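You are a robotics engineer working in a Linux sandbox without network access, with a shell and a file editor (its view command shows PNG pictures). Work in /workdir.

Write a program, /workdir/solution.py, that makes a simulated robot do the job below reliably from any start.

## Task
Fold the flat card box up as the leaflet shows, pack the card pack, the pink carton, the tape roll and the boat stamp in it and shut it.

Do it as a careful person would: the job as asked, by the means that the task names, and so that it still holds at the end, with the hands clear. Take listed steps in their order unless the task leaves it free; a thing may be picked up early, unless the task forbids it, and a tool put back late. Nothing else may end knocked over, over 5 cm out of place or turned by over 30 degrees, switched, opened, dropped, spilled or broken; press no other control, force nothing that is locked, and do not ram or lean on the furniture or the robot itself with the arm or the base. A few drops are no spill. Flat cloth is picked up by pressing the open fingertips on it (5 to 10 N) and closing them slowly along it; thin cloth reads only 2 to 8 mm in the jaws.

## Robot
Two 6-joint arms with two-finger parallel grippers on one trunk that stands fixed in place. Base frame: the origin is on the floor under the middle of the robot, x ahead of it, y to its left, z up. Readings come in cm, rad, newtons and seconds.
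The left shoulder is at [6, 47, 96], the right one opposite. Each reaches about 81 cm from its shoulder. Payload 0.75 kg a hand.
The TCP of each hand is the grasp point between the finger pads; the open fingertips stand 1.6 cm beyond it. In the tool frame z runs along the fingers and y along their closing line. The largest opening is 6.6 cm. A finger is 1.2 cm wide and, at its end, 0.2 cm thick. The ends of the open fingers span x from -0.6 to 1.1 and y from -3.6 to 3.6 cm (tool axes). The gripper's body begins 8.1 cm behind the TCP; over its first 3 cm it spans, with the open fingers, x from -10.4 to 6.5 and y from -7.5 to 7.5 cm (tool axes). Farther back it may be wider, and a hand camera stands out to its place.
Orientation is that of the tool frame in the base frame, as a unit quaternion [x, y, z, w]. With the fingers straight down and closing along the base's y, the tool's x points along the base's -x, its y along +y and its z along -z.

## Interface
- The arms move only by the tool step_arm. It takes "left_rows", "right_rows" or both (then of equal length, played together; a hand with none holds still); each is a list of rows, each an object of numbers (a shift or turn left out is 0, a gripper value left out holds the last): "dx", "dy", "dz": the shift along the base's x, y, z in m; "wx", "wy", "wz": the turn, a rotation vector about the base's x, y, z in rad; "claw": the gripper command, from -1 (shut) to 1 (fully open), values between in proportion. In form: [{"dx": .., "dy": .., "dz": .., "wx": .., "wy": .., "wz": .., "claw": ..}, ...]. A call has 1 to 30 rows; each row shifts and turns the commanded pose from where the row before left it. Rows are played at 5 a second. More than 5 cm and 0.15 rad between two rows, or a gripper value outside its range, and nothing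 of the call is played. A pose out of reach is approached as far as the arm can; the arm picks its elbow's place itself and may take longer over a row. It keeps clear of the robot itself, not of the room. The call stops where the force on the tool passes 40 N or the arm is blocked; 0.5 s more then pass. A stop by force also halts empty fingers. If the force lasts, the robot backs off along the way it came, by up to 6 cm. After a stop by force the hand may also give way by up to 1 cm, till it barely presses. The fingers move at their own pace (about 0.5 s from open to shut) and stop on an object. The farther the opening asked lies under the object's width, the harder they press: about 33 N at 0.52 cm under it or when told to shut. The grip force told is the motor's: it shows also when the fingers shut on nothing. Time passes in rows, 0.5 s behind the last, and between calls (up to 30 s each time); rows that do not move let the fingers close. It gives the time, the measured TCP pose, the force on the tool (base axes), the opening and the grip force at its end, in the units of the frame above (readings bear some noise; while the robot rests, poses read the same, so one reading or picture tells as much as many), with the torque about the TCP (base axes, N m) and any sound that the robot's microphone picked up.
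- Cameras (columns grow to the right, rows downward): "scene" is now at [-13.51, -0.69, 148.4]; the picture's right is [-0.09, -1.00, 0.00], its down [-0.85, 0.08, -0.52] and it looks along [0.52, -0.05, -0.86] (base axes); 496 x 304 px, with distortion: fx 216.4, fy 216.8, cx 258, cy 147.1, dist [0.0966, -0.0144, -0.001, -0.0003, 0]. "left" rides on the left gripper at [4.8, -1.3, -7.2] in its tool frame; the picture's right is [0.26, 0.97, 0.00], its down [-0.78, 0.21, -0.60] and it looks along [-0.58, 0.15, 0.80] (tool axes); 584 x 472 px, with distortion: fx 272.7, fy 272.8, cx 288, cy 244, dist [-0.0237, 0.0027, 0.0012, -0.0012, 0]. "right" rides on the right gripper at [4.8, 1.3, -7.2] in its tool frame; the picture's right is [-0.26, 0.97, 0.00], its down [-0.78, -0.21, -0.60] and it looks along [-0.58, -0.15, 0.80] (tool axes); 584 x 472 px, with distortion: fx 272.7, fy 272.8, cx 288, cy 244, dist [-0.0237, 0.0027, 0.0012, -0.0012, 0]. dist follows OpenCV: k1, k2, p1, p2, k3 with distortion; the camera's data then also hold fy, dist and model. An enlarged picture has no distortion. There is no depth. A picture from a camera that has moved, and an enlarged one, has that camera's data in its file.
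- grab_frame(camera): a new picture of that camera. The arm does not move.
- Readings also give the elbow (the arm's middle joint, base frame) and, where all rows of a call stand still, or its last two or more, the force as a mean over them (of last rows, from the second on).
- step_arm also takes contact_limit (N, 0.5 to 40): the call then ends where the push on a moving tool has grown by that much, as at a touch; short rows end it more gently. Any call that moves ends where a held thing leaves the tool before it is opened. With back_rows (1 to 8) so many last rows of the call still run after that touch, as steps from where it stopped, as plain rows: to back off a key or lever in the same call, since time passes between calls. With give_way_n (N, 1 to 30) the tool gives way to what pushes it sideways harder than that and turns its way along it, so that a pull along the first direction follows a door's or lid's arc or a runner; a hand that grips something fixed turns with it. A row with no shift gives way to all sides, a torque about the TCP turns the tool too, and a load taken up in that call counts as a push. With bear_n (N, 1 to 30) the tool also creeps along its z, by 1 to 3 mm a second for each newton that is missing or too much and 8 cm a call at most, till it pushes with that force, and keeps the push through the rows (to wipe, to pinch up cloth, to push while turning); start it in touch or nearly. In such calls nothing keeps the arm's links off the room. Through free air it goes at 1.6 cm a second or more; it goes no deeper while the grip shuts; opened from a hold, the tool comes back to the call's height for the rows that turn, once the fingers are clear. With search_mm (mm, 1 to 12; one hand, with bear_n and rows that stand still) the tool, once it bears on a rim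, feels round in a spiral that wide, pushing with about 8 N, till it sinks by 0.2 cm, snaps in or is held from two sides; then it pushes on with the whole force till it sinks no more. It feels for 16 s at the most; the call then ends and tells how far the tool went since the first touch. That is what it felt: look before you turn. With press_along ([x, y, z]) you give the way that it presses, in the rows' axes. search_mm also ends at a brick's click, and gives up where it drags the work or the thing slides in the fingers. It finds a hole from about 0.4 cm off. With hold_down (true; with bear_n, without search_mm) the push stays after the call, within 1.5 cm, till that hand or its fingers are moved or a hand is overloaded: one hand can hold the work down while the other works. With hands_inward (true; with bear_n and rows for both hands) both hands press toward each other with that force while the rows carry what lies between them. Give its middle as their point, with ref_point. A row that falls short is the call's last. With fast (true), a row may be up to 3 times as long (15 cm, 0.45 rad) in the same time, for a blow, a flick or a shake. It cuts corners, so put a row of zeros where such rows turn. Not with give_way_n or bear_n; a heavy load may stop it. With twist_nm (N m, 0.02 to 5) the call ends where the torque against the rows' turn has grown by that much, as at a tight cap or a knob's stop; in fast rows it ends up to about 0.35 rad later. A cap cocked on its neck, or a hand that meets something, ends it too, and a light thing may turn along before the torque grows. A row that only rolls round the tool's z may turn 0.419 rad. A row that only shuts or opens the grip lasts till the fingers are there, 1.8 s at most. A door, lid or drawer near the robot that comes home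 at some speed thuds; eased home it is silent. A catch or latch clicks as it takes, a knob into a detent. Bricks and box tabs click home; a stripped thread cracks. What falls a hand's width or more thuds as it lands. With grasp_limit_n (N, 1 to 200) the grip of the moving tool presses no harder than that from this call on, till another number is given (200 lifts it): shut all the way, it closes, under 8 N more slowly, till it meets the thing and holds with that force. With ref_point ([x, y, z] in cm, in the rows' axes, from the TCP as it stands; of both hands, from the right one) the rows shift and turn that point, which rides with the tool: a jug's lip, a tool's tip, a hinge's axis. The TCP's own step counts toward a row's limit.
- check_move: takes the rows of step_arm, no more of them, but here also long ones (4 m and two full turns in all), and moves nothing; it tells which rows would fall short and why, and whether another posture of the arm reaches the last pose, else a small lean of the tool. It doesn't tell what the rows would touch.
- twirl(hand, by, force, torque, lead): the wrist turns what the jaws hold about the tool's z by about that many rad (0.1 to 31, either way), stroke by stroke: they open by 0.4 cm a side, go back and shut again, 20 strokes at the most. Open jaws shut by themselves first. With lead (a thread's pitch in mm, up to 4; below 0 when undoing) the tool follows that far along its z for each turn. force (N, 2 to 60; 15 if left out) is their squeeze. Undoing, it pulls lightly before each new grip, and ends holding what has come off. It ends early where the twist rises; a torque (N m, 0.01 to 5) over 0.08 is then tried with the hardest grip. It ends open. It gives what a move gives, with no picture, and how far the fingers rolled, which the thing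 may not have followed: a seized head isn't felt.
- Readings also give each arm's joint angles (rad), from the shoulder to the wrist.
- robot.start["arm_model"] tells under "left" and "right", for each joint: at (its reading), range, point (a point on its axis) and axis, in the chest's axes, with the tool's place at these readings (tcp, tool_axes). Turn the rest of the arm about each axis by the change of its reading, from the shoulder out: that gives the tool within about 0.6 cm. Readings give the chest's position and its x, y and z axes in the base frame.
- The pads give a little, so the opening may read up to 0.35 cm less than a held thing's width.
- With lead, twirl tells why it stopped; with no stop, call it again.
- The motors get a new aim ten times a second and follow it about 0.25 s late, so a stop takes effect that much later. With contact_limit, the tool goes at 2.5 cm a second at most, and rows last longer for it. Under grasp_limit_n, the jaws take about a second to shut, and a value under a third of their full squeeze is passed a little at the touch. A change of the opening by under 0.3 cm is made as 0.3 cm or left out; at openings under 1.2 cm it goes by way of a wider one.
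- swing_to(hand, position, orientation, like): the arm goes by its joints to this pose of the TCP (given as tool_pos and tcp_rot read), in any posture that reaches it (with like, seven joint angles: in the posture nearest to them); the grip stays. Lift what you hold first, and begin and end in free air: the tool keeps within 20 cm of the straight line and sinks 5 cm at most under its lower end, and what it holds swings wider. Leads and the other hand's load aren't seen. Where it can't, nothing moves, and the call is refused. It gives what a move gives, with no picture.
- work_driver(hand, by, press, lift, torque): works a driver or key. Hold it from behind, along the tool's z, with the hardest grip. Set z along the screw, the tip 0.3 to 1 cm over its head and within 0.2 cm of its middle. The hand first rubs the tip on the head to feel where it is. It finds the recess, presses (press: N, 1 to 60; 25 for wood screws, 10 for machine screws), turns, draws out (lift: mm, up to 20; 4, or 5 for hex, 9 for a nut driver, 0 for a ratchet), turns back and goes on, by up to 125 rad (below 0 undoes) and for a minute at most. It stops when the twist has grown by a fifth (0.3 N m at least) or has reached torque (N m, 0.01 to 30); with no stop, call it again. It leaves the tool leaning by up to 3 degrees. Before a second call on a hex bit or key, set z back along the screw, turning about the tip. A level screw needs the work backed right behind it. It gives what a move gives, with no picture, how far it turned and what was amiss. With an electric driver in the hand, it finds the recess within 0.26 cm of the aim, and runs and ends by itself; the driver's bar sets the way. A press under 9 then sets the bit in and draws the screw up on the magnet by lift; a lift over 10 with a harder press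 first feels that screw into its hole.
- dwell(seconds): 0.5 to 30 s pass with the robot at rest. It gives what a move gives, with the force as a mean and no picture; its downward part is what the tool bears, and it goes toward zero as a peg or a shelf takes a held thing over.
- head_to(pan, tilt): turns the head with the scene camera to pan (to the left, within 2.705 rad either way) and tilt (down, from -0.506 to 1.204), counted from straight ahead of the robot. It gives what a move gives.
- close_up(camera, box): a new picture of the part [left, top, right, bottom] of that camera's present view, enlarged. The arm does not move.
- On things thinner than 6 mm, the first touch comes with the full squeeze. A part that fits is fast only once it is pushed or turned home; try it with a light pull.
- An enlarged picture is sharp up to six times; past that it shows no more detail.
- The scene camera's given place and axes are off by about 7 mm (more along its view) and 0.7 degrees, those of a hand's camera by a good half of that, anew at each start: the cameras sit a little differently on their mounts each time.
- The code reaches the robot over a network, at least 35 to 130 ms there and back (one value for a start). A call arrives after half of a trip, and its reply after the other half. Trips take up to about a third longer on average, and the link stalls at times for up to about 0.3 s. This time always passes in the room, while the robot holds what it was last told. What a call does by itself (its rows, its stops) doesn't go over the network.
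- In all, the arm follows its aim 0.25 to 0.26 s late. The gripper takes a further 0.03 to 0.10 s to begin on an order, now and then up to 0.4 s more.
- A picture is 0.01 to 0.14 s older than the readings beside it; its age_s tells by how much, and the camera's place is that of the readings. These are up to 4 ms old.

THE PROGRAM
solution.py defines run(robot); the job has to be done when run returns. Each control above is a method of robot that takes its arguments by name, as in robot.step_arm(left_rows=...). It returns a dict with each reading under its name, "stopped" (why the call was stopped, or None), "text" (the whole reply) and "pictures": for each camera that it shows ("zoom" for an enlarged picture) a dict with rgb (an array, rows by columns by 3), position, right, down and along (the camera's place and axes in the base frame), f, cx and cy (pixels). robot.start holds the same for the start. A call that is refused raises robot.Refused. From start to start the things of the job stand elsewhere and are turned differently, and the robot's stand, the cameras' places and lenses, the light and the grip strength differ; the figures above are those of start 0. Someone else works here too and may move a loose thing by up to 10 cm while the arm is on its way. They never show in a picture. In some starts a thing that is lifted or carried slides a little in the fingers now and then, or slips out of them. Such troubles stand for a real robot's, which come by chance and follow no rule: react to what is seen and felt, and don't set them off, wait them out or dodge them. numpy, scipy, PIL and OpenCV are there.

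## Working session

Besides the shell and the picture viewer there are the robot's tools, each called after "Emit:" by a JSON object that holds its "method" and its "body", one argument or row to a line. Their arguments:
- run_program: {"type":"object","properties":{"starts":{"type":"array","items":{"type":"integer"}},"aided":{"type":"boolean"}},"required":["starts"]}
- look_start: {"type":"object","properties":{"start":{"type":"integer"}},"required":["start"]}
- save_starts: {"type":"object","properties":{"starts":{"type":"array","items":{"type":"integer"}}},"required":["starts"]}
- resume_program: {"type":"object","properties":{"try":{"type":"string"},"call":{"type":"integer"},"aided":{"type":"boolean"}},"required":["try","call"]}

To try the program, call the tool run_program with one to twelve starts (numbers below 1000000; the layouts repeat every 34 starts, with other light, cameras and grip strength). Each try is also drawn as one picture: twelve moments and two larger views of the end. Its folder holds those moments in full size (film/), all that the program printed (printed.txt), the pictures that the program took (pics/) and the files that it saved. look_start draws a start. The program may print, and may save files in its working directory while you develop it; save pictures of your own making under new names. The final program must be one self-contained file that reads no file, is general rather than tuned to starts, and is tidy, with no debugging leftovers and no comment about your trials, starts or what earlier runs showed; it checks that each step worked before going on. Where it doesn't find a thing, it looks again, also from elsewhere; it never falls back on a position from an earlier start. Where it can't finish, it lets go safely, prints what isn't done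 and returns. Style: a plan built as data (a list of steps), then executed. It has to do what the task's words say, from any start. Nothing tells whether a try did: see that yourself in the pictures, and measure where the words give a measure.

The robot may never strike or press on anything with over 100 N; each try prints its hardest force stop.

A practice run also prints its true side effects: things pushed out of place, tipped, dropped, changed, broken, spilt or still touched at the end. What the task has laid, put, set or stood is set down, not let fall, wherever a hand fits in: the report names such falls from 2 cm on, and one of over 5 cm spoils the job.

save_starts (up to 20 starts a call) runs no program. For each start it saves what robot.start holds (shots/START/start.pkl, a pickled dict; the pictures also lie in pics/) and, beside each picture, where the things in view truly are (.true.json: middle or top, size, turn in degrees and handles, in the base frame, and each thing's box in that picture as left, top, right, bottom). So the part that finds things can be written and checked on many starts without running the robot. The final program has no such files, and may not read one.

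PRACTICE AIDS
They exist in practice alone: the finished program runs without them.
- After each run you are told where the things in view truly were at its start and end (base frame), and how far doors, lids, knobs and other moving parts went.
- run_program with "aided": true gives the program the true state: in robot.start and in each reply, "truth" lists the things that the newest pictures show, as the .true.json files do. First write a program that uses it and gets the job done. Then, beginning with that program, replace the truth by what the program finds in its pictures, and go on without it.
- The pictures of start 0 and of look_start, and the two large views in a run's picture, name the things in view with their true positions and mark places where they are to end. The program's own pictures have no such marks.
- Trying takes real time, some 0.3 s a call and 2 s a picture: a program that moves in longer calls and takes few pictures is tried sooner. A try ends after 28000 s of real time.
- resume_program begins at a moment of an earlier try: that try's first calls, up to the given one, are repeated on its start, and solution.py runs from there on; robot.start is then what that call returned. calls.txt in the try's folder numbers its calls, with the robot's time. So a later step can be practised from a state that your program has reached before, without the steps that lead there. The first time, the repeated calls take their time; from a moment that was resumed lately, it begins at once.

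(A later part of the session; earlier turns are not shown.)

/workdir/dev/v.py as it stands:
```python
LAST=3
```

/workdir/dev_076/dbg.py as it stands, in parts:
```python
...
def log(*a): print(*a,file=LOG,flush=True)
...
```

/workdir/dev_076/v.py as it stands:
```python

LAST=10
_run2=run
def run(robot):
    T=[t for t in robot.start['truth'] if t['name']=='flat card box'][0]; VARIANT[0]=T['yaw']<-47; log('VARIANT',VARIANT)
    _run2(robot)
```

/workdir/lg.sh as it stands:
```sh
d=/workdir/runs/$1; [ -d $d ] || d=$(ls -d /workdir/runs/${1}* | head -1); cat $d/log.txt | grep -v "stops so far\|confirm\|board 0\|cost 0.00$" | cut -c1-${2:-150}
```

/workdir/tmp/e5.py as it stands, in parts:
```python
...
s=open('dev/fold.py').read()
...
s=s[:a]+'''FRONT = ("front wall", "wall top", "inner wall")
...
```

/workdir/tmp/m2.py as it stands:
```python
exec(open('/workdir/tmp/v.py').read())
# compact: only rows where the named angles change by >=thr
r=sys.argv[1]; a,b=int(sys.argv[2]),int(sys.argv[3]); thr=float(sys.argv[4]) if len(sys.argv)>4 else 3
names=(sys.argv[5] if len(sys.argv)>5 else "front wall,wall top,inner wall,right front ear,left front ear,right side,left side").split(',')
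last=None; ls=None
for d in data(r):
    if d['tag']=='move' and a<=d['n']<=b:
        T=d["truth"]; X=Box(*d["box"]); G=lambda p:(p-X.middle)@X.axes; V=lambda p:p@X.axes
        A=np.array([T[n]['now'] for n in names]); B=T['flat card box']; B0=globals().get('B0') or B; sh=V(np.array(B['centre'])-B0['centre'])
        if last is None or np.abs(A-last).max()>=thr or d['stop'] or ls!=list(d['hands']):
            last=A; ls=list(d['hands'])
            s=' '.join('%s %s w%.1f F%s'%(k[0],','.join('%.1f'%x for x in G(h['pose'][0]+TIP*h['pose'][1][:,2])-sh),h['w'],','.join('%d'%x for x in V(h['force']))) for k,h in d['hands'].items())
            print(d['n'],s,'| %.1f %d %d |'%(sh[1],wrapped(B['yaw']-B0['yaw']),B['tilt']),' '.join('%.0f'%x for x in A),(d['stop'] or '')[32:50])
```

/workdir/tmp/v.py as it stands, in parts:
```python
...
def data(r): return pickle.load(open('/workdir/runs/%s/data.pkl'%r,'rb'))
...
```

```bash
cd /workdir; cat > tmp/ov.py <<'E'
# overview: steps that were repeated or had trouble
import sys,re,glob
for r in sys.argv[1:]:
  for d in sorted(glob.glob('/workdir/runs/%s*'%r)):
    L=open(d+'/log.txt').read().split('\n'); cur=None; out=[]; n={}
    for l in L:
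        if l.startswith('STEP'): cur=' '.join(l.split()[1:-1]); n[cur]=n.get(cur,0)+1; at=l.split()[-1]
        elif 'TROUBLE' in l: out.append('%s@%s: %s'%(cur,at,l.split('TROUBLE')[1].strip()[:40]))
        elif 'STOP' in l and 'force on' in l: out.append('%s@%s: F%s'%(cur,l.split()[1],re.findall(r'at (\d+) N',l)[0]))
        elif 'Traceback' in l or 'Error' in l: out.append(l[:100])
    print(d.split('/')[-1],{k:v for k,v in n.items() if v>1}); 
    if len(out)<14: [print('    ',o) for o in out]
E
python3 tmp/ov.py 078; for s in 0 3 5 6 9 16 17 18; do echo "$s: $(./lg.sh 078_start$s 200 | sed -n '/STEP stand up the left/,/STEP raise/p' | grep -A30 'STEP crease the front' | grep ' look' | grep 'fw:' | sed 's/.*err \[[^]]*\] [-0-9]* //' | tr '\n' '|')"; done
```

```text
078_start0 {'fold in the right back ear': 2, 'raise the back wall': 2, 'crease the right lid wing': 3, 'shut the lid': 4}
     raise the back wall@589: the card isn't in the left hand's jaws
     shut the lid@1165: F40
     shut the lid@1140: the left hand was stopped
     shut the lid@1211: F52
     shut the lid@1181: the hands were stopped
     shut the lid@1313: F40
     shut the lid@1300: the left hand was stopped
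078_start10 {'lift the right side': 4}
078_start16 {'roll the front wall and lock its tabs': 3, 'raise the back wall': 2, 'shut the lid': 3}
     roll the front wall and lock its tabs@578: F45
     roll the front wall and lock its tabs@553: the right hand was stopped
     raise the back wall@684: the card isn't in the left hand's jaws
078_start17 {'roll the front wall and lock its tabs': 2}
     stand up the left side@218: F40
     roll the front wall and lock its tabs@552: F40
     roll the front wall and lock its tabs@515: the right hand was stopped
078_start18 {'fold in the right front ear': 3, 'fold in the left back ear': 2, 'roll the front wall and lock its tabs': 4}
     fold in the right front ear@277: F40
     fold in the right front ear@243: the right hand was stopped
     fold in the right front ear@345: F40
     fold in the right front ear@299: the right hand was stopped
     roll the front wall and lock its tabs@850: F44
     roll the front wall and lock its tabs@798: the right hand was stopped
     roll the front wall and lock its tabs@894: F50
     roll the front wall and lock its tabs@867: the right hand was stopped
     roll the front wall and lock its tabs@960: F49
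     roll the front wall and lock its tabs@911: the right hand was stopped
078_start3 {'fold in the right back ear': 2, 'shut the lid': 3}
     stand up the left side@214: F40
     stand up the left side@215: F40
     fold in the right back ear@410: F40
     fold in the right back ear@380: the left hand was stopped
     shut the lid@1137: F42
     shut the lid@1097: the hands were stopped
078_start30 {'lift the right side': 4}
078_start5 {'roll the front wall and lock its tabs': 2, 'shut the lid': 2}
     stand up the left side@214: F40
     shut the lid@1048: F48
     shut the lid@1014: the hands were stopped
078_start6 {'roll the front wall and lock its tabs': 4}
     stand up the left side@214: F40
     roll the front wall and lock its tabs@531: F40
     roll the front wall and lock its tabs@491: the right hand was stopped
     roll the front wall and lock its tabs@571: F44
     roll the front wall and lock its tabs@548: the right hand was stopped
     roll the front wall and lock its tabs@632: F45
     roll the front wall and lock its tabs@588: the right hand was stopped
     roll the front wall and lock its tabs@689: F44
     roll the front wall and lock its tabs@649: the right hand was stopped
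078_start9 {'fold in the left back ear': 2, 'raise the back wall': 2}
     stand up the left side@217: F40
     stand up the left side@218: F40
     raise the back wall@615: the card isn't in the left hand's jaws
0: fw:2 wt:33(46) iw:14(1) rs:94(83) rfe:93(55)|fw:22 wt:35(47) iw:14(1) rs:94(76) rfe:93(55)|fw:79(89) iw:88(96) rs:92 ls:94|
3: fw:2 wt:34(49) iw:15(4) rfe:93(55)|fw:23 wt:54(49) iw:-3(2) rs:90(75) rfe:93(56)|fw:81(89) iw:91 rs:93 ls:91|
5: fw:1 wt:30(54) iw:28(1) rbe:129(149)|fw:17 wt:58(54) iw:-1 rbe:129(93)|fw:8 wt:58(93) iw:62(26) rs:89 rbe:129(92) ls:86|fw:8 wt:58(93) iw:62(26) rs:89 rbe:129(92) ls:86|fw:87 wt:84(95) iw:95(84) rs:94 rbe:129(92) ls:93|
6: fw:3 wt:35(52) iw:15(1)|fw:22 wt:53 iw:-2|fw:27 wt:53(64) iw:15(2) rs:94 ls:87|fw:27 wt:53(67) iw:19(2) rs:93 ls:88|
9: fw:5 wt:33(48) iw:14(1)|fw:20 wt:53(48) iw:-4(1)|fw:79(89) iw:57(93) rs:94 ls:93|
16: fw:1 wt:47 iw:0|fw:18 wt:47 iw:1|fw:18 wt:53(66) iw:82(1) rs:92 ls:91|fw:43 wt:42(53) iw:68(57) rs:92 ls:92|fw:82(89) iw:95(87) rs:93 ls:92|
17: fw:3 wt:32(41) iw:15(8) rfe:93(55)|fw:22 wt:33(42) iw:15(7) rs:90(76) rfe:93(55)|fw:49 wt:52(42) iw:12(21) rs:86 rfe:93(82) ls:90|fw:88 iw:99(94) rs:92 ls:92|
18: fw:4 wt:35(48) iw:14(1)|fw:17 wt:54(48) iw:-3(1)|fw:20 wt:54(70) iw:22(2) rs:94 ls:82|fw:20 wt:54(70) iw:23(1) rs:94 ls:87|
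```

```bash
cd /workdir; sed -i 's/A=np.array(\[T\[n\]\[.now.\] for n in names\])/A=np.array([T[n]["now"] if n in T else -999 for n in names])/' tmp/m2.py; ./lg.sh 078_start0 140 | sed -n '/STEP stand up the left/,/STEP fold in the left back/p'; python3 tmp/m2.py 078_start0 252 285 1 "right front ear,right side"| grep " r "; ./lg.sh 078_start18 140 | sed -n '/STEP stand up the left/,/STEP fold in the left back/p'; python3 tmp/m2.py 078_start18 255 280 1 "right front ear,right side"| grep " r "
```

```text
STEP stand up the left side 177
   cost 0.42 [0.32 0.1  0.  ] ((3, 15, 10, 15, 1), (3, -4, 15, 270, 45))
  look 215 0.77 [34.1  6.9] -54 err [-0.3  0.2] 0 rs:95 ls:94 lfe:-41 lbe:-45
STEP fold in the right front ear 215
   cost 0.05 [0.   0.05 0.  ] ((0, 0, 1), (-5, 10, 0, 0, 90))
  look 251 0.78 [36.9  7.6] -43 err [-0.3  0.2] -0 rs:97 rfe:93 ls:94
STEP fold in the left back ear 251
268 r 18.6,-31.0,21.6 w0.0 F0,0,0 | -1.2 -9 0 | 94 95 
STEP stand up the left side 207
   cost 0.41 [0.31 0.1  0.  ] ((3, 15, 10, 15, 1), (3, -4, 15, 270, 45))
  look 243 0.69 [34.7  7.4] -55 err [ 0. -0.] 0 rs:95 ls:96 lfe:-44 lbe:-45
STEP fold in the right front ear 243
   cost 0.05 [0.   0.05 0.  ] ((0, 0, 1), (-5, 10, 0, 0, 135))
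   STOP 277 stopped in row 2 (right hand): the force on the tool passed its limit at 40 N (the reading
  TROUBLE the right hand was stopped
  look 295 0.70 [35.6 11.5] -61 err [-0. -0.] -0 rs:95 rfe:-16 ls:96
  look 299 0.70 [35.6 11.5] -61 err [-0. -0.] -0 rs:95 rfe:-15 ls:96
STEP fold in the right front ear 299
  bring [35.94  6.61] -54 cost 0.06
   carry left 0.00 3 3
  look 313 0.68 [36.  7.] -56 err [0.  0.1] 0 rs:95 ls:96
   cost 0.06 [0.01 0.05 0.  ] ((0, 0, 1), (-5, 10, 0, 0, 135))
   STOP 345 stopped in row 2 (right hand): the force on the tool passed its limit at 40 N (the reading
  TROUBLE the right hand was stopped
  look 363 0.73 [36.6 11.2] -63 err [-0.1  0. ] 0 rs:95 rfe:-15 ls:96
  look 367 0.73 [36.7 11.2] -63 err [-0.  0.] 0 rs:95 rfe:-14 ls:96
STEP fold in the right front ear 367
  bring [35.94  6.61] -54 cost 0.06
   carry left 0.00 3 3
  look 381 0.71 [36.4  7. ] -55 err [0. 0.] -0 rs:95 ls:95
   cost 0.07 [0.02 0.05 0.  ] ((0, 0, 1), (-5, 10, 0, 0, 135))
  look 421 0.72 [36.1  7.3] -55 err [-0.   0.1] 0 rs:88 rfe:92 ls:96
STEP fold in the left back ear 421
255 r 12.1,-8.5,0.9 w0.0 F-1,12,-5 | 0.0 0 4 | -43 94 
256 r 11.4,-9.4,1.1 w0.0 F-1,11,-4 | 0.0 0 4 | -35 94 
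257 r 10.7,-9.8,1.2 w0.0 F-1,11,-5 | 0.0 0 4 | -24 94 
258 r 9.9,-10.4,1.1 w0.0 F-1,10,-5 | 0.0 0 4 | -13 94 
259 r 8.8,-10.5,1.2 w0.0 F-1,9,-4 | 0.0 0 4 | -2 94 
263 r 7.9,-9.4,1.0 w0.0 F3,7,0 | -0.6 -5 3 | -3 94 
264 r 7.6,-8.5,1.2 w0.0 F6,-10,2 | -0.8 -9 6 | -6 94 
265 r 7.9,-8.2,0.8 w1.6 F9,-16,3 | -0.8 -12 6 | -11 104 
268 r 9.0,-8.2,1.0 w3.5 F11,-24,3 | 0.3 -12 7 | -10 110 
270 r 10.3,-7.8,1.0 w5.5 F13,-27,4 | 1.3 -10 5 | -6 116 
271 r 10.6,-7.6,1.1 w5.8 F15,-30,3 | 1.7 -9 4 | -6 119 
277 r 11.1,-7.3,1.3 w6.0 F-2,8,0 | 3.1 -6 5 | -7 116 he force on the to
278 r 11.4,-7.2,1.4 w6.6 F0,1,0 | 3.1 -6 4 | -9 114 
280 r 11.3,-7.4,2.1 w6.6 F0,2,-5 | 3.1 -7 4 | -8 110 
```

```bash
cd /workdir; python3 tmp/m2.py 078_start0 222 246 1 "right front ear,right side,front wall,back wall"| grep " r "; ./lg.sh 078_start9 140 | sed -n '/STEP fold in the right front/,/STEP crease the front/p' | grep -v "bring\|carry"; python3 tmp/m2.py 078_start9 236 262 1 "right front ear,right side,front wall,back wall"| grep " r "
```

```text
225 r 12.6,-7.6,2.8 w0.0 F0,0,3 | 0.0 0 1 | -43 94 0 1 
228 r 11.5,-9.3,0.9 w0.0 F-1,12,-5 | 0.0 0 1 | -34 94 0 1 
229 r 10.6,-9.8,0.9 w0.0 F-1,10,-5 | 0.0 0 1 | -21 94 0 1 
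230 r 9.8,-10.4,0.9 w0.0 F-1,10,-4 | 0.0 0 1 | -10 94 0 1 
231 r 8.7,-10.3,1.0 w0.0 F-1,9,-5 | -0.1 0 1 | 5 94 0 1 
232 r 7.5,-10.2,1.0 w0.0 F0,8,-5 | -0.1 0 1 | 22 94 0 1 
233 r 6.7,-9.9,1.0 w0.0 F-1,8,-5 | -0.1 0 1 | 35 94 -0 1 
234 r 5.9,-9.2,1.2 w0.0 F2,-7,2 | -0.1 0 1 | 50 93 -0 1 
235 r 5.8,-8.4,1.2 w1.7 F1,-9,2 | -0.1 0 1 | 67 92 -0 1 
236 r 6.3,-7.5,1.4 w3.6 F2,-9,2 | -0.1 0 0 | 84 91 -0 0 
237 r 7.1,-6.8,1.5 w5.6 F3,-14,8 | 0.0 0 0 | 94 94 0 0 
245 r 26.5,-25.7,21.7 w6.6 F2,7,1 | 2.7 11 0 | 94 95 0 0 
STEP fold in the right front ear 226
   cost 0.05 [0.   0.05 0.  ] ((0, 0, 1), (-5, 10, 0, 0, 135))
  look 263 0.66 [35.2  7.6] -56 err [ 0.3 -0.2] -0 rs:88 rfe:90 ls:95
STEP fold in the left back ear 263
   cost 0.35 [0.3  0.05 0.  ] ((20, 0, -1), (5, -10, 0, 0, 0))
  look 310 0.75 [37.   6.4] -65 err [ 0.4 -0.2] 0 rs:87 ls:96 lbe:-6
STEP fold in the left back ear 310
  look 324 0.76 [36.6  6.9] -58 err [ 0.3 -0.2] 0 rs:88 ls:96
   cost 0.34 [0.29 0.05 0.  ] ((20, 0, -1), (5, -10, 0, 0, 0))
  look 363 0.76 [36.5  6.9] -58 err [ 0.3 -0.1] 0 rs:87 ls:86 lbe:91
STEP fold in the left front ear 363
  look 378 0.77 [38.6 11.5] 50 err [ 0.3 -0.1] 0 rs:88 ls:87
   cost 0.63 [0.58 0.05 0.  ] ((0, 0, 1), (5, 10, 0, 0, 90))
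  look 417 0.76 [38.5 11.6] 50 err [ 0.3 -0.2] -1 rs:88 ls:81 lfe:91
STEP fold in the right back ear 417
  look 430 0.76 [37.1 10.3] 42 err [ 0.3 -0.2] 0 rs:91 ls:81
   cost 0.15 [0.   0.15 0.  ] ((0, 0, -1), (-5, -10, 15, 225, 0))
  look 468 0.75 [37.1 10.2] 42 err [ 0.3 -0.2] 0 rs:87 rbe:94 ls:81
STEP crease the front wall's top 468
236 r 12.3,-7.4,3.1 w0.0 F1,-10,2 | 0.0 0 3 | -43 94 0 3 
240 r 11.6,-9.3,1.1 w0.0 F-2,11,-4 | 0.0 0 3 | -35 94 0 3 
241 r 10.7,-9.9,1.0 w0.0 F-1,12,-4 | 0.0 0 3 | -24 94 0 3 
242 r 9.7,-10.3,1.1 w0.0 F-1,11,-5 | 0.1 0 4 | -12 94 0 4 
243 r 8.7,-10.4,1.2 w0.0 F0,10,-5 | 0.1 0 4 | -1 94 -0 4 
244 r 7.5,-10.4,1.3 w0.0 F-1,8,-5 | 0.0 0 3 | 18 94 -2 3 
245 r 6.6,-10.0,1.3 w0.0 F-1,8,-5 | 0.0 0 3 | 32 94 -2 3 
246 r 5.9,-9.3,1.3 w0.0 F2,-7,1 | 0.0 0 3 | 46 94 -2 3 
247 r 5.7,-8.6,1.5 w1.6 F2,-9,2 | 0.0 0 2 | 64 93 -2 2 
248 r 6.4,-7.5,1.8 w3.6 F3,-10,1 | 0.0 0 1 | 83 91 -2 1 
249 r 7.2,-6.4,1.9 w5.5 F4,-11,1 | 0.0 0 0 | 102 92 0 0 
250 r 7.5,-5.6,1.8 w5.9 F4,-11,2 | 0.0 0 0 | 113 92 0 0 
251 r 8.2,-4.5,1.8 w5.9 F4,-12,1 | 0.0 0 0 | 131 91 0 0 
252 r 8.5,-3.7,1.8 w5.9 F4,-12,2 | 0.0 0 1 | 140 91 0 1 
253 r 8.3,-3.3,1.9 w0.6 F5,-10,3 | 0.0 0 2 | 172 91 0 2 
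254 r 8.2,-3.3,6.4 w2.0 F0,0,-4 | 0.0 0 4 | 95 86 0 4 
255 r 8.1,-3.3,9.3 w2.0 F0,0,-4 | 0.0 0 4 | 91 86 0 4 
257 r 28.4,-22.5,22.3 w6.6 F1,7,0 | 0.0 0 0 | 91 86 0 4 
```

```bash
cd /workdir; cat > tmp/s2.py <<'E'
exec(open('/workdir/tmp/v.py').read())
import glob
for r in sys.argv[1:]:
 for r in sorted(glob.glob('/workdir/runs/%s*'%r)):
  r=r.split('/')[-1]; D=[d for d in data(r) if d['tag']=='move']; line=[]
  for side in ('right','left'):
    out=[]; n=side+' side'; last=None
    for i,d in enumerate(D):
        T=d['truth']
        if n in T and T[n]['now']>140 and side in d['hands']:
            h=d['hands'][side]; out.append('%.0f F%.0f%s'%(T[n]['now'],np.linalg.norm(h['force']),'!' if d['stop'] else '')); last=i
    if last: line.append(' '.join(out)+' -> %.1f'%D[last+3]['truth'][n]['now'])
  print(r,' || '.join(line))
E
python3 tmp/s2.py 076 077 078
```

```text
076_start0 154 F20 -> 81.6 || 153 F20 -> 80.0
076_start11 152 F21 -> 80.1 || 151 F21 -> 79.5
076_start14 153 F20 -> 81.0 || 153 F21 -> 80.4
076_start16 152 F19 -> 80.2 || 156 F17 -> 81.5
076_start17 154 F19 -> 80.7 || 149 F23 -> 78.2
076_start2 154 F19 -> 81.6 || 152 F21 -> 80.4
076_start3 153 F19 -> 81.3 || 150 F22 -> 79.3
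076_start5 153 F20 -> 81.5 || 150 F21 -> 79.3
076_start6 156 F18 -> 81.4 || 151 F24 -> 79.7
076_start9 152 F21 -> 80.4 || 155 F19 -> 81.5
077_start0 153 F20 159 F8! 162 F37 -> 93.9 || 153 F21 160 F9! 160 F9! -> 92.9
077_start3 151 F20 162 F38 159 F6! -> 92.1 || 150 F22 159 F8! 160 F13! -> 91.7
077_start5 154 F19 162 F37 159 F7! -> 92.3 || 151 F21 160 F8! 160 F8! -> 90.8
077_start6 154 F20 160 F5! 162 F38 -> 93.4 || 150 F23 159 F7! 160 F10! -> 91.6
078_start0 152 F21 162 F34 162 F37 -> 93.8 || 151 F21 162 F36 162 F33 -> 93.6
078_start10 
078_start16 152 F19 162 F36 162 F37 -> 94.0 || 152 F19 162 F33 162 F34 -> 93.9
078_start17 152 F20 162 F34 162 F37 -> 93.7 || 150 F22 162 F36 160 F9! -> 91.0
078_start18 152 F21 162 F32 162 F36 -> 93.7 || 152 F20 162 F31 162 F34 -> 93.6
078_start3 153 F20 162 F34 162 F35 -> 94.1 || 150 F23 160 F8! 159 F8! -> 92.7
078_start30 
078_start5 154 F19 162 F37 162 F36 -> 94.2 || 149 F23 162 F39 160 F9! -> 90.1
078_start6 154 F20 162 F35 162 F35 -> 93.9 || 149 F24 161 F40 159 F7! -> 89.6
078_start9 151 F24 162 F36 162 F37 -> 94.0 || 152 F20 159 F7! 160 F9! -> 93.4
```

```bash
cd /workdir; for s in "6 512 532" "18 828 851" "16 560 580"; do set -- $s; echo == $1; python3 tmp/m2.py 078_start$1 $2 $3 2.5 | grep " r " | cut -c1-110; done; ./lg.sh 078_start5 120 | sed -n '/STEP roll/,/STEP raise/p' | head -12
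```

```text
== 6
517 r 4.2,-13.8,7.0 w0.0 F-1,-2,2 | 0.0 0 0 | 24 52 -1 91 93 92 78 
520 r 4.0,-11.6,4.7 w0.0 F-4,-7,2 | 0.0 0 0 | 24 57 2 91 93 92 78 
521 r 4.1,-9.6,5.7 w0.0 F-2,-8,3 | 0.0 0 0 | 39 66 2 91 93 92 78 
522 r 4.1,-8.1,5.8 w0.7 F-3,-9,2 | 0.0 0 0 | 51 76 4 91 93 92 78 
523 r 4.2,-7.6,5.7 w2.9 F-4,-12,2 | 0.0 0 0 | 55 86 5 91 93 92 78 
524 r 4.3,-7.1,5.8 w4.5 F-5,-12,2 | 0.0 0 0 | 59 92 6 91 95 92 78 
525 r 4.2,-6.8,5.1 w5.8 F-4,-11,1 | 0.0 0 0 | 34 70 3 91 93 92 80 
526 r 4.2,-6.1,4.7 w5.5 F-4,-11,4 | 0.0 0 0 | 34 89 5 91 93 92 80 
527 r 4.2,-5.8,4.3 w5.2 F-2,-11,6 | 0.0 0 0 | 34 100 6 91 93 92 80 
528 r 4.2,-5.4,4.0 w4.6 F0,-9,8 | 0.0 0 0 | 40 112 7 95 105 92 85 
529 r 4.3,-5.2,4.0 w4.4 F-1,-15,21 | 0.0 0 0 | 42 113 5 115 114 92 85 
530 r 4.3,-5.1,4.0 w4.5 F-5,-25,27 | 0.0 0 0 | 43 114 3 125 119 92 85 
531 r 4.3,-5.1,4.0 w4.3 F0,-2,3 | 0.0 0 0 | 45 114 3 140 126 92 86 he force on the to
532 r 4.3,-5.0,4.0 w6.6 F3,6,1 | 0.0 0 0 | 32 109 4 91 93 92 86 
== 18
828 r 4.0,-14.6,4.1 w0.0 F4,5,-5 | 0.0 0 0 | 18 48 1 92 92 92 77 
829 r 4.1,-12.1,4.2 w0.0 F-4,-5,2 | 0.0 0 0 | 19 56 2 92 92 92 77 
830 r 4.0,-9.6,5.7 w0.0 F-4,-8,1 | 0.0 0 0 | 34 69 3 92 92 92 77 
831 r 4.1,-8.2,5.8 w0.8 F-4,-9,1 | 0.0 0 0 | 44 80 5 92 92 92 77 
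832 r 4.2,-7.5,5.7 w2.9 F-5,-10,1 | 0.0 0 0 | 48 91 7 92 92 92 77 
833 r 4.4,-7.0,5.6 w4.6 F-4,-11,0 | 0.0 0 0 | 33 75 3 92 92 92 77 
834 r 4.5,-6.5,5.1 w5.8 F-5,-11,3 | 0.0 0 0 | 28 81 5 92 92 92 77 
837 r 4.6,-6.2,4.3 w5.5 F-5,-12,5 | 0.0 0 0 | 23 97 7 92 92 92 77 
840 r 4.6,-6.0,4.2 w5.2 F-3,-10,4 | 0.0 0 0 | 26 101 7 92 92 92 77 
841 r 4.6,-5.8,4.0 w5.2 F-4,-11,5 | 0.0 0 0 | 25 107 7 92 92 92 77 
843 r 4.6,-5.4,3.8 w4.6 F0,-7,9 | 0.0 0 0 | 32 115 7 94 106 92 82 
846 r 4.6,-5.4,3.8 w4.5 F-5,-25,22 | 0.1 0 0 | 32 118 4 94 107 92 82 
849 r 4.7,-5.4,3.8 w4.3 F2,-9,38 | 0.3 1 0 | 32 121 0 94 106 92 82 
850 r 4.8,-5.7,3.6 w4.4 F2,5,3 | 0.4 1 0 | 25 121 5 94 97 92 82 he force on the to
851 r 4.8,-5.8,3.6 w6.6 F-2,-6,1 | 0.4 1 0 | 19 108 4 92 93 92 82 
== 16
565 r 3.9,-14.9,6.4 w0.0 F-2,-4,2 | 0.0 0 0 | 19 48 1 92 92 90 82 
567 r 4.0,-12.4,3.9 w0.0 F-4,-6,2 | 0.0 0 0 | 19 53 2 92 92 90 82 
568 r 3.8,-9.6,5.7 w0.0 F-3,-8,2 | 0.0 0 0 | 35 68 3 92 92 90 82 
569 r 3.9,-8.2,5.6 w0.8 F-3,-9,2 | 0.0 0 0 | 44 83 5 92 92 90 82 
570 r 4.1,-7.7,5.7 w2.8 F-3,-10,3 | 0.0 0 0 | 47 92 7 92 92 90 82 
571 r 4.1,-7.3,5.4 w4.5 F-4,-11,2 | 0.0 0 0 | 28 76 4 92 92 90 82 
573 r 4.1,-6.0,4.6 w5.6 F-4,-12,4 | 0.0 0 0 | 26 94 6 92 92 90 82 
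574 r 4.1,-5.9,4.2 w5.3 F-3,-11,4 | 0.0 0 0 | 28 103 7 92 92 90 82 
575 r 4.0,-5.3,4.0 w4.7 F-4,-16,8 | 0.0 0 0 | 36 113 7 97 101 90 86 
576 r 4.1,-5.3,4.0 w4.4 F-5,-21,21 | 0.1 0 0 | 38 115 5 114 114 90 86 
577 r 4.2,-5.0,4.0 w4.5 F-5,-22,28 | 0.1 0 0 | 41 117 2 132 127 90 87 
578 r 4.2,-5.1,4.0 w4.8 F2,0,7 | 0.2 1 0 | 35 117 5 114 113 90 88 he force on the to
579 r 4.2,-5.3,4.0 w6.6 F-1,-3,1 | 0.4 1 0 | 23 109 5 93 92 90 88 
STEP roll the front wall and lock its tabs 485
   cost 0.41 [0.13 0.28 0.  ] ((4, 0, 20, 1), (0, 2, 30, 90, 180))
  look 546 0.68 [33.4 -3.1] -11 err [0.  0.4] 0 fw:8 wt:58(93) iw:62(26) rs:89 rbe:129(92) ls:86
  look 550 0.68 [33.4 -3. ] -11 err [0.  0.5] 0 fw:8 wt:58(93) iw:62(26) rs:89 rbe:129(92) ls:86
STEP roll the front wall and lock its tabs 550
  bring [34.44  1.2 ] -22 cost 0.29
   carry right 0.11 3 3
  look 563 0.70 [34.8  0.3] -21 err [0.1 0.4] -0 wt:58(93) iw:62(26) rs:92 rbe:129(92) ls:86
   cost 0.29 [0.   0.27 0.11] ((4, 0, 20, 1), (0, 2, 30, 90, 180))
   press [0.27 0.   0.44] ((-3, 26, 150, 30), None)
   SOUND 615 heard: click, click
  look 626 0.72 [34.4  0.6] -24 err [-0.   0.4] 0 fw:87 wt:84(95) iw:95(84) rs:94 rbe:129(92) ls:93
```

```bash
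cd /workdir; for s in 0 3 5 16 9 17; do echo == $s; ./lg.sh 078_start$s 130 | sed -n '/STEP bend the lid flap/,$p' | grep -v "good\|options\|drag\|STEP pack\|^end" | awk '/STEP shut/{f=1} f||/flap:/' ; done
```

```text
== 0
  look 981 0.65 [33.5  2.2] -9 err [-0.4  0.1] 0 bw:30 lid:2 flap:59
STEP shut the lid 1140
   cost 0.21 [0.04 0.15 0.15] ((-2, 0, 1), (0, 45, 15, 1))
   STOP 1165 stopped in row 2 (left hand): the force on the tool passed its limit at 40 N (the readings
  TROUBLE the left hand was stopped
  look 1181 0.66 [33.8  2. ] -9 err [-0.4  0.2] 1 bw:50 lid:30 flap:62
STEP shut the lid 1181
   cost 0.21 [0.04 0.15 0.15] ((-2, 0, 1), (0, 45, 15, 1))
   STOP 1211 stopped in row 2 (left hand): the force on the tool passed its limit at 52 N (the readings
  TROUBLE the hands were stopped
  look 1226 0.65 [33.9 -1.7] -6 err [-0.4  0.1] 0 bw:50 lid:32 flap:63
  look 1230 0.66 [33.9 -1.8] -6 err [-0.4  0. ] 0 bw:50 lid:32 flap:64
STEP shut the lid 1230
  bring [34.63  2.  ] -16 cost 0.21
   carry right 0.20 2 2
  look 1247 0.67 [34.8  1.6] -15 err [-0.4  0.1] 0 
   cost 0.21 [0.04 0.15 0.15] ((-2, 0, 1), (0, 45, 15, 1))
  look 1300 0.75 [34.1  0.5] -10 err [-0.4  0.1] 0 bw:83 lid:82 flap:71(88)
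STEP shut the lid 1300
   cost 0.23 [0.04 0.19 0.  ] ((-2, 0, 1), (2, 45, 15, 1))
   STOP 1313 stopped in row 7 (left hand): the force on the tool passed its limit at 40 N (the readings
  TROUBLE the left hand was stopped
  look 1330 0.68 [33.7 -1.3] -7 err [-0.4  0.1] 0 bw:51 lid:46 flap:67
== 3
  look 872 0.71 [35.2  1.7] -15 err [0.5 0.1] 0 bw:22 lid:6(2) flap:61
STEP shut the lid 1039
   cost 0.21 [0.   0.19 0.15] ((0, 0, 1), (2, 45, 15, 1))
   STOP 1064 stopped in row 4 (right hand): the held thing left the tool; the commanded pose is now the
  look 1097 0.72 [34.3  0.7] -1 err [0.6 0.1] -0 bw:54 lid:47 flap:38(32)
STEP shut the lid 1097
  bring [35.21  2.26] -17 cost 0.21
   carry right 0.30 3 3
  look 1112 0.71 [34.8  2.7] -14 err [0.5 0.1] 0 
   cost 0.21 [0.   0.19 0.15] ((0, 0, 1), (2, 45, 15, 1))
   STOP 1137 stopped in row 1 (left hand): the force on the tool passed its limit at 42 N (the readings
  TROUBLE the hands were stopped
  look 1152 0.70 [35.2  1.9] -14 err [0.5 0.1] 1 bw:51 lid:52 flap:46
STEP shut the lid 1152
   cost 0.21 [0.   0.19 0.15] ((0, 0, 1), (2, 45, 15, 1))
  look 1201 0.76 [35.4  1.5] -10 err [0.6 0.1] 0 bw:87 lid:90 flap:70(89)
STEP press the lid home 1201
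  look 1215 0.75 [35.3  1.4] -10 err [0.5 0.1] -0 bw:87 lid:96 flap:70(84)
== 5
  look 853 0.67 [34.5  1.6] -8 err [-0.1  0.2] -0 wt:84(95) iw:96(84) bw:32 lid:1 flap:61 rbe:129(92)
STEP shut the lid 1014
   cost 0.18 [0.04 0.07 0.25] ((-2, 0, 1), (2, 45, 0, 1))
   STOP 1048 stopped in row 2 (left hand): the force on the tool passed its limit at 48 N (the readings
  TROUBLE the hands were stopped
  look 1064 0.68 [35.1 -2. ] -5 err [-0.   0.3] 0 wt:84(95) iw:96(84) bw:51 lid:34 flap:63 rbe:129(93)
  look 1068 0.69 [35.1 -2. ] -5 err [-0.   0.3] 0 wt:84(95) iw:96(84) bw:51 lid:33 flap:64 rbe:129(93)
STEP shut the lid 1068
  bring [35.    2.05] -17 cost 0.21
   carry right 0.30 3 3
  look 1083 0.66 [35.7  1.8] -17 err [0.  0.2] 1 wt:84(95) iw:96(84) rbe:129(93)
   cost 0.21 [0.04 0.15 0.15] ((-2, 0, 1), (0, 45, 15, 1))
  look 1138 0.76 [35.9  2.3] -14 err [-0.   0.3] 0 wt:84(95) iw:96(84) bw:87 lid:95 flap:83 rbe:129(89)
STEP press the lid home 1138
  look 1152 0.77 [35.9  2.3] -14 err [-0.   0.3] 0 wt:84(95) iw:96(84) bw:87 lid:96 rbe:129(89)
== 16
  look 961 0.65 [34.1  1.4] -12 err [-0.2  0.3] 0 wt:84(93) iw:96(86) bw:17(22) lid:19(12) flap:56(60)
STEP shut the lid 1132
   cost 0.21 [0.   0.19 0.15] ((0, 0, 1), (2, 45, 15, 1))
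  look 1197 0.70 [34.4 -0.5] -7 err [-0.2  0.3] 1 wt:84(93) iw:96(86) bw:50 lid:46 flap:81(76)
STEP shut the lid 1197
  bring [34.77  2.14] -16 cost 0.21
   carry right 0.30 2 2
  look 1213 0.69 [34.4  1.9] -14 err [-0.2  0.3] 1 wt:84(93) iw:96(86)
   cost 0.21 [0.04 0.15 0.15] ((-2, 0, 1), (0, 45, 15, 1))
  look 1259 0.68 [34.5  0.1] -12 err [-0.2  0.3] 0 wt:84(93) iw:96(86) bw:52 lid:47 flap:80(76)
STEP shut the lid 1259
   cost 0.21 [0.04 0.15 0.15] ((-2, 0, 1), (0, 45, 15, 1))
  look 1303 0.77 [34.7 -0.6] -10 err [-0.1  0.2] 1 wt:84(93) iw:96(86) bw:87 lid:89 flap:70(89)
STEP press the lid home 1303
  look 1317 0.76 [34.7 -0.6] -10 err [-0.1  0.2] 1 wt:84(93) iw:96(86) bw:87 lid:89 flap:70(89)
== 9
  look 905 0.70 [34.2  1.6] -7 err [ 0.3 -0.2] 0 bw:28 lid:0 flap:60
STEP shut the lid 1088
   cost 0.21 [0.   0.19 0.15] ((0, 0, 1), (2, 45, 15, 1))
  look 1136 0.79 [34.   1.2] -12 err [ 0.2 -0.3] -0 bw:86 lid:89 flap:88
STEP press the lid home 1136
  look 1153 0.76 [33.9  1.1] -12 err [ 0.2 -0.2] -0 bw:87 lid:95
== 17
  look 858 0.70 [33.2  1.3] -8 err [-0.1  0.1] 1 bw:31 lid:-4 flap:55
STEP shut the lid 1021
   cost 0.21 [0.   0.19 0.15] ((0, 0, 1), (2, 45, 15, 1))
  look 1071 0.82 [33.   0.8] -6 err [-0.1  0.2] 0 bw:88 lid:87 flap:85(90)
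STEP press the lid home 1071
  look 1086 0.80 [32.9  0.7] -6 err [-0.1  0.3] -0 bw:88 lid:94
```

```bash
cd /workdir; N="back wall,lid,lid flap,right lid wing,left lid wing,right back ear,left back ear"; for s in "9 1098 1130" "0 1150 1166" "5 1026 1049"; do set -- $s; echo == $1; python3 tmp/m2.py 078_start$1 $2 $3 3 "$N" | cut -c1-150; done
```

```text
== 9
1098 l -0.1,25.3,8.4 w0.0 F4,0,-6 | 0.0 0 0 | 29 -1 60 96 95 90 91 
1102 l 0.0,13.1,12.9 w0.0 F0,0,-4 | 0.0 0 0 | 29 3 60 96 95 90 91 
1103 l 0.1,10.7,13.1 w0.0 F-5,2,2 | 0.0 0 0 | 71 4 60 96 95 90 91 
1104 l 0.1,8.7,12.6 w0.0 F-6,2,2 | 0.0 0 0 | 79 5 60 96 95 90 91 
1105 l 0.2,6.8,12.2 w0.0 F-6,3,3 | 0.0 0 0 | 87 6 60 96 95 90 91 
1106 l 0.2,5.3,11.5 w0.0 F-5,3,4 | 0.0 0 0 | 91 12 60 96 95 90 91 
1107 l 0.3,3.7,10.8 w0.0 F-5,4,3 | 0.0 0 0 | 91 26 60 96 95 90 91 
1108 l 0.3,2.2,9.9 w0.0 F-6,5,2 | 0.0 0 0 | 91 39 60 96 95 90 91 
1109 l 0.1,1.1,9.3 w0.0 F-5,7,0 | 0.0 0 1 | 91 48 60 96 95 90 91 
1110 l 0.0,0.3,8.2 w0.0 F-6,6,1 | 0.0 0 0 | 91 59 60 96 95 90 91 
1111 l -0.5,3.6,6.8 w6.6 F7,-5,-1 | 0.0 0 0 | 91 63 60 96 95 90 91 
1114 r 2.7,-10.6,6.8 w1.2 F5,5,-5 | 0.0 0 0 | 91 63 60 96 95 90 91 
1117 l -0.0,4.3,5.1 w6.6 F3,1,-1 r 1.8,-6.3,8.7 w0.0 F-4,-6,4 | -0.1 0 0 | 91 63 62 96 95 90 91 
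1118 l 0.0,4.1,5.1 w6.6 F-1,1,-2 r 2.0,-6.0,8.1 w0.0 F-4,-7,3 | 0.0 1 0 | 90 65 71 96 95 90 91 
1119 l -0.0,4.2,5.2 w6.6 F-3,3,-1 r 1.9,-5.6,7.7 w0.0 F-3,-8,4 | 0.0 1 0 | 89 67 83 96 95 90 91 
1120 l 0.0,4.3,5.1 w6.6 F-4,3,0 r 1.9,-5.4,7.0 w0.0 F-3,-9,4 | 0.0 1 0 | 87 71 91 96 95 90 91 
1121 l -0.1,4.2,5.0 w6.6 F-4,5,-1 r 2.0,-5.3,7.0 w0.0 F-3,-8,3 | 0.0 1 0 | 87 71 94 96 95 90 91 
1122 l -0.2,4.2,5.0 w6.6 F-6,6,0 r 2.1,-5.0,6.6 w0.0 F-4,-9,4 | -0.1 3 0 | 87 73 101 96 95 90 91 
1123 l -0.2,4.1,4.9 w6.6 F-7,7,2 r 1.9,-4.9,5.7 w0.0 F1,-2,2 | -0.1 2 1 | 86 75 109 96 95 90 91 
1125 l -0.2,3.8,4.7 w6.6 F-7,8,5 | -0.2 3 0 | 91 76 114 96 95 90 91 
1126 r 3.4,-8.4,9.2 w0.0 F5,6,-4 | -0.8 2 0 | 89 78 95 96 95 90 91 
1127 l -0.1,3.9,4.3 w6.6 F-4,5,2 | -0.8 2 0 | 87 87 91 96 95 90 91 
== 0
1150 l -2.0,25.0,9.4 w0.0 F4,0,-1 | 0.0 0 0 | 32 -0 60 95 96 90 90 
1154 l -1.5,13.2,12.9 w0.0 F-1,0,-5 | -0.0 0 0 | 32 3 60 95 96 90 90 
1156 l -1.8,8.8,12.6 w0.0 F-6,4,1 | -0.0 0 0 | 79 5 60 95 96 90 90 
1157 l -1.6,6.8,12.1 w0.0 F-5,4,3 | -0.0 0 0 | 87 6 60 95 96 90 90 
1158 l -1.7,5.4,11.4 w0.0 F-4,4,3 | -0.0 0 0 | 91 12 60 95 96 90 90 
1159 l -1.9,4.1,10.3 w0.0 F-4,5,3 | -0.0 0 0 | 91 25 60 95 96 90 90 
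1160 l -1.9,2.7,9.4 w0.0 F-4,6,3 | -0.0 0 0 | 91 38 60 95 96 90 90 
1161 l -1.8,1.7,8.9 w0.0 F-6,7,2 | -0.0 0 0 | 91 48 60 95 96 90 90 
1162 l -1.6,0.7,8.1 w0.0 F-5,7,1 | -0.0 0 0 | 91 58 60 95 96 90 90 
1164 l -2.5,3.8,6.3 w6.6 F-3,9,20 | 0.0 0 0 | 91 55 60 95 96 90 101 
1165 l -2.4,4.0,6.4 w6.6 F-1,2,4 | -0.4 -1 0 | 91 53 60 95 96 90 103 e force on the too
== 5
1026 l -1.9,17.6,9.7 w0.0 F0,0,-6 | 0.0 0 0 | 34 1 61 97 96 92 91 
1029 l -2.1,11.1,12.9 w0.0 F-5,3,2 | 0.0 0 0 | 70 4 61 97 96 92 91 
1030 l -2.0,8.9,12.7 w0.0 F-6,4,2 | 0.0 0 0 | 78 5 61 97 96 92 91 
1031 l -1.9,6.8,12.2 w0.0 F-4,4,2 | 0.0 0 0 | 87 6 61 97 96 92 91 
1032 l -1.8,5.4,11.4 w0.0 F-4,4,3 | 0.0 0 0 | 91 11 61 97 96 92 91 
1033 l -2.0,4.0,10.6 w0.0 F-4,4,2 | 0.0 0 0 | 91 24 61 97 96 92 91 
1034 l -2.0,2.7,9.8 w0.0 F-3,6,1 | 0.0 0 0 | 91 36 61 97 96 92 91 
1035 l -2.1,1.5,9.0 w0.0 F-4,7,1 | 0.0 0 1 | 91 48 61 97 96 92 91 
1036 l -2.1,0.4,8.1 w0.0 F-6,7,1 | 0.0 0 0 | 91 59 61 97 96 92 91 
1039 l -2.1,4.0,6.2 w6.5 F-9,12,27 | -0.1 0 0 | 91 54 61 97 96 92 103 
1040 r 1.0,-10.6,6.9 w1.2 F3,6,-5 | -0.4 -1 0 | 91 54 61 97 96 103 103 
1045 l -2.0,4.1,6.3 w6.4 F-11,9,25 r 1.7,-6.0,8.8 w0.0 F-4,-8,2 | -0.6 -2 0 | 91 54 82 97 96 101 99 
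1046 l -2.0,4.1,6.2 w6.4 F-5,4,28 r 1.8,-5.9,8.7 w0.0 F-4,-10,0 | -0.6 -2 0 | 90 55 83 97 96 101 93 
1047 l -2.0,4.4,6.2 w6.4 F-5,6,35 r 1.8,-5.9,8.7 w0.0 F-3,-10,0 | -0.6 -2 0 | 86 59 79 97 96 93 92 
1048 l -2.0,4.7,6.2 w6.5 F-2,1,2 r 1.7,-5.6,8.5 w0.0 F1,1,-2 | -0.7 -2 0 | 82 64 72 97 96 93 92 e force on the too
1049 l -2.0,4.7,6.2 w6.6 F-2,2,0 | -0.7 -2 0 | 83 63 70 97 96 93 92 
```

```bash
cd /workdir; N="back wall,lid,lid flap,right back ear,left back ear"; for s in "3 1060 1092" "16 1154 1192" "16 1236 1254" "16 1280 1317"; do set -- $s; echo == $1; python3 tmp/m2.py 078_start$1 $2 $3 4 "$N" | cut -c1-130; done
```

```text
== 3
1060 l -0.2,0.3,8.1 w0.0 F-8,7,2 | 0.0 0 1 | 91 60 61 94 90 
1061 l -0.4,4.1,6.9 w6.6 F8,-5,-1 | -0.2 2 0 | 91 61 57 94 93 
1064 r 2.9,-8.6,5.4 w1.3 F0,0,0 | -0.4 2 0 | 91 56 57 94 92 he held thing left
1069 r 1.8,-6.6,10.0 w0.0 F1,-2,2 | -0.5 2 0 | 90 55 62 94 92 
1070 l 0.4,5.0,5.9 w6.6 F0,3,3 r 1.5,-5.9,9.0 w0.0 F-3,-11,0 | -0.5 2 0 | 90 54 82 94 92 
1071 l 0.3,5.0,5.9 w6.6 F2,4,7 r 1.5,-5.6,9.0 w0.0 F0,-6,0 | -0.5 3 0 | 91 52 87 94 92 
1073 l 0.3,4.9,5.8 w6.6 F1,6,9 r 1.5,-5.5,8.2 w0.0 F-5,-9,0 | -0.6 3 0 | 91 55 92 94 92 
1076 l 0.3,4.8,5.7 w6.6 F2,7,14 r 1.7,-5.0,7.6 w0.0 F-5,-10,0 | -0.6 4 0 | 91 57 103 94 92 
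1079 l 0.1,4.5,4.8 w6.5 F3,6,11 r 3.7,-4.3,7.7 w0.0 F-3,-10,0 | -0.9 12 0 | 91 68 126 94 93 
1080 l 0.2,4.3,3.9 w6.6 F-7,3,3 r 5.6,-2.7,8.1 w0.0 F0,-2,0 | -2.0 15 0 | 91 78 63 94 92 
1084 l 0.8,4.3,5.0 w6.5 F0,0,-5 r 2.7,-4.6,6.0 w0.0 F1,1,4 | -0.5 16 0 | 91 84 46 94 92 
1085 l 1.1,4.4,5.4 w6.5 F-2,1,-1 r 2.7,-4.6,5.5 w0.0 F-1,0,8 | -0.5 16 0 | 91 86 26 94 92 
1086 l 1.0,4.3,5.5 w6.6 F-4,3,0 r 2.7,-4.6,5.4 w0.0 F-1,0,9 | -0.5 16 0 | 91 87 20 94 92 
1087 l 1.0,4.3,5.3 w6.6 F-6,4,1 r 2.9,-4.6,5.3 w0.0 F-1,0,10 | -0.5 16 0 | 91 87 13 94 92 
1088 l 1.0,4.2,4.7 w6.6 F-7,5,1 | -0.5 16 0 | 91 88 7 94 92 
1089 r 3.8,-8.2,9.6 w0.0 F4,6,-5 | -0.6 15 0 | 90 79 31 94 92 
1090 l 0.9,4.2,4.4 w6.6 F-5,5,2 | -0.6 15 0 | 90 84 31 94 92 
1091 l 0.6,5.8,11.4 w6.5 F1,0,-4 | -1.1 14 0 | 68 60 32 91 92 
1092 l -14.9,43.0,22.4 w6.5 F5,2,2 | -1.1 14 0 | 68 50 32 91 92 
== 16
1154 l 0.6,1.4,9.5 w0.0 F-8,6,1 | 0.0 0 0 | 91 39 60 90 89 
1155 l 0.6,0.6,8.6 w0.0 F-7,7,3 | 0.0 0 0 | 91 49 60 90 89 
1156 l -0.2,3.7,6.4 w6.6 F8,-6,-1 | -0.1 2 0 | 91 60 60 90 90 
1159 r 2.1,-12.5,3.1 w1.4 F3,5,-6 | -0.1 2 0 | 91 57 60 90 90 
1162 r 2.2,-7.2,10.2 w0.0 F5,-5,-9 | -0.1 3 0 | 90 51 66 90 90 
1164 l 0.1,4.9,5.7 w6.6 F4,-1,0 r 1.1,-5.2,9.1 w0.0 F0,-8,3 | -0.5 0 0 | 88 50 101 90 90 
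1170 l -0.2,4.9,5.4 w6.6 F-2,5,9 r 1.4,-5.1,7.3 w0.0 F-4,-9,1 | -0.6 2 0 | 81 64 99 90 90 
1173 l -0.1,4.8,5.3 w6.6 F0,7,18 r 1.4,-4.8,6.9 w0.0 F-6,-10,0 | -0.6 2 0 | 81 65 107 90 89 
1176 l -0.3,4.4,4.7 w6.6 F-1,7,21 r 1.9,-4.2,7.0 w0.0 F-6,-11,-2 | -0.5 4 0 | 84 71 138 89 89 
1179 l -0.4,4.1,4.3 w6.6 F0,6,11 r 2.5,-5.1,6.0 w0.0 F0,-3,0 | -0.1 6 0 | 85 78 130 89 89 
1182 l -0.1,3.6,4.4 w6.6 F-7,8,4 r 2.6,-5.2,5.3 w0.0 F-3,-8,3 | 0.0 8 0 | 86 80 126 89 89 
1185 l 0.3,3.5,4.8 w6.6 F-8,8,4 | 0.2 8 0 | 85 79 120 89 89 
1186 r 2.3,-8.0,9.7 w0.0 F4,6,-5 | 0.3 7 0 | 87 76 90 89 89 
1187 l 0.4,3.2,5.1 w6.6 F-9,7,11 | 0.1 7 0 | 89 76 92 90 90 
1190 l 0.3,6.2,12.2 w6.6 F1,0,-4 | -0.5 5 0 | 65 53 76 90 90 
1191 l -19.3,43.4,20.4 w6.6 F6,1,0 | -0.4 5 0 | 65 46 76 90 90 
== 16
1236 r -0.1,-7.0,8.9 w0.0 F-3,-6,3 | 0.0 0 0 | 89 65 75 90 90 
1239 l -2.1,4.5,5.3 w6.6 F-6,4,2 r -0.2,-5.5,8.1 w0.0 F-3,-7,2 | -0.4 0 0 | 87 65 84 90 90 
1241 l -2.0,4.5,5.1 w6.6 F-5,3,1 r -0.1,-5.3,7.5 w0.0 F-1,-6,2 | -0.4 0 0 | 84 72 86 90 90 
1242 l -2.0,4.4,5.1 w6.6 F-5,4,0 r -0.1,-5.0,7.1 w0.0 F-2,-7,3 | -0.3 1 0 | 84 72 97 89 89 
1243 l -2.0,4.5,5.0 w6.6 F-5,4,2 r -0.0,-4.7,6.7 w0.0 F-2,-6,4 | -0.3 1 0 | 84 74 104 89 89 
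1245 l -2.0,4.1,5.0 w6.6 F-6,6,2 r -0.2,-4.9,4.9 w0.0 F0,0,3 | -0.3 1 0 | 86 76 109 89 89 
1247 l -2.0,4.0,4.6 w6.6 F-6,6,4 | -0.4 1 0 | 87 80 110 89 89 
1248 r 1.6,-9.1,9.1 w0.0 F4,6,-6 | -0.4 1 0 | 87 81 93 89 89 
1249 l -2.0,3.9,4.7 w6.6 F-7,7,8 | -0.7 1 0 | 88 82 93 89 89 
1252 l -2.0,6.5,11.7 w6.6 F0,0,-3 | -1.7 3 0 | 66 56 76 89 89 
1253 l -20.1,43.8,20.9 w6.6 F6,1,0 | -1.7 3 0 | 66 48 76 89 89 
== 16
1280 r -0.1,-7.1,9.2 w0.0 F0,0,-4 | 0.0 0 0 | 87 65 75 89 89 
1281 l -1.9,4.4,5.4 w6.6 F-7,5,2 r -0.1,-5.6,8.0 w0.0 F-4,-5,3 | -0.3 0 0 | 85 66 85 89 89 
1282 l -2.0,4.5,5.2 w6.6 F-4,3,2 r -0.1,-5.5,8.0 w0.0 F0,-1,1 | -0.3 0 0 | 84 70 80 89 89 
1283 l -2.0,4.3,5.2 w6.6 F-7,6,1 r -0.1,-5.4,7.6 w0.0 F-5,-6,3 | -0.2 0 0 | 84 71 87 89 89 
1284 l -2.1,4.3,5.1 w6.6 F-7,6,2 r -0.1,-5.0,7.2 w0.0 F-2,-5,4 | -0.2 0 0 | 84 72 99 89 89 
1285 l -2.1,4.3,5.0 w6.6 F-8,6,2 r -0.1,-5.0,6.6 w0.0 F-3,-6,4 | -0.2 1 0 | 84 74 103 89 89 
1288 l -2.1,4.1,4.9 w6.6 F-5,5,1 r -0.3,-4.9,5.5 w0.0 F0,-3,0 | -0.3 1 0 | 85 76 108 89 89 
1289 l -2.1,4.0,4.9 w6.6 F-7,7,2 r -0.4,-4.7,5.3 w0.0 F-1,-4,3 | -0.4 1 0 | 85 77 114 89 89 
1291 l -2.1,4.0,4.7 w6.5 F-7,7,4 | -0.4 1 0 | 86 81 115 89 89 
1292 r 1.7,-9.2,9.3 w0.0 F4,5,-5 | -0.4 1 0 | 86 81 91 89 89 
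1293 l -2.1,3.8,4.6 w6.5 F-7,8,9 | -0.5 1 0 | 87 83 92 89 89 
1295 l -2.2,3.9,4.1 w6.6 F1,0,8 | -0.5 1 0 | 87 89 90 89 89 
1299 r 1.4,-33.0,21.6 w6.6 F4,2,0 | -0.5 1 0 | 87 89 89 89 89 
1300 l -13.1,34.8,20.5 w6.6 F-4,-2,-2 | -0.5 1 0 | 87 89 89 89 89 
1304 r 2.5,-13.5,15.8 w2.0 F-4,-5,0 | -0.5 1 0 | 87 89 89 89 89 
```

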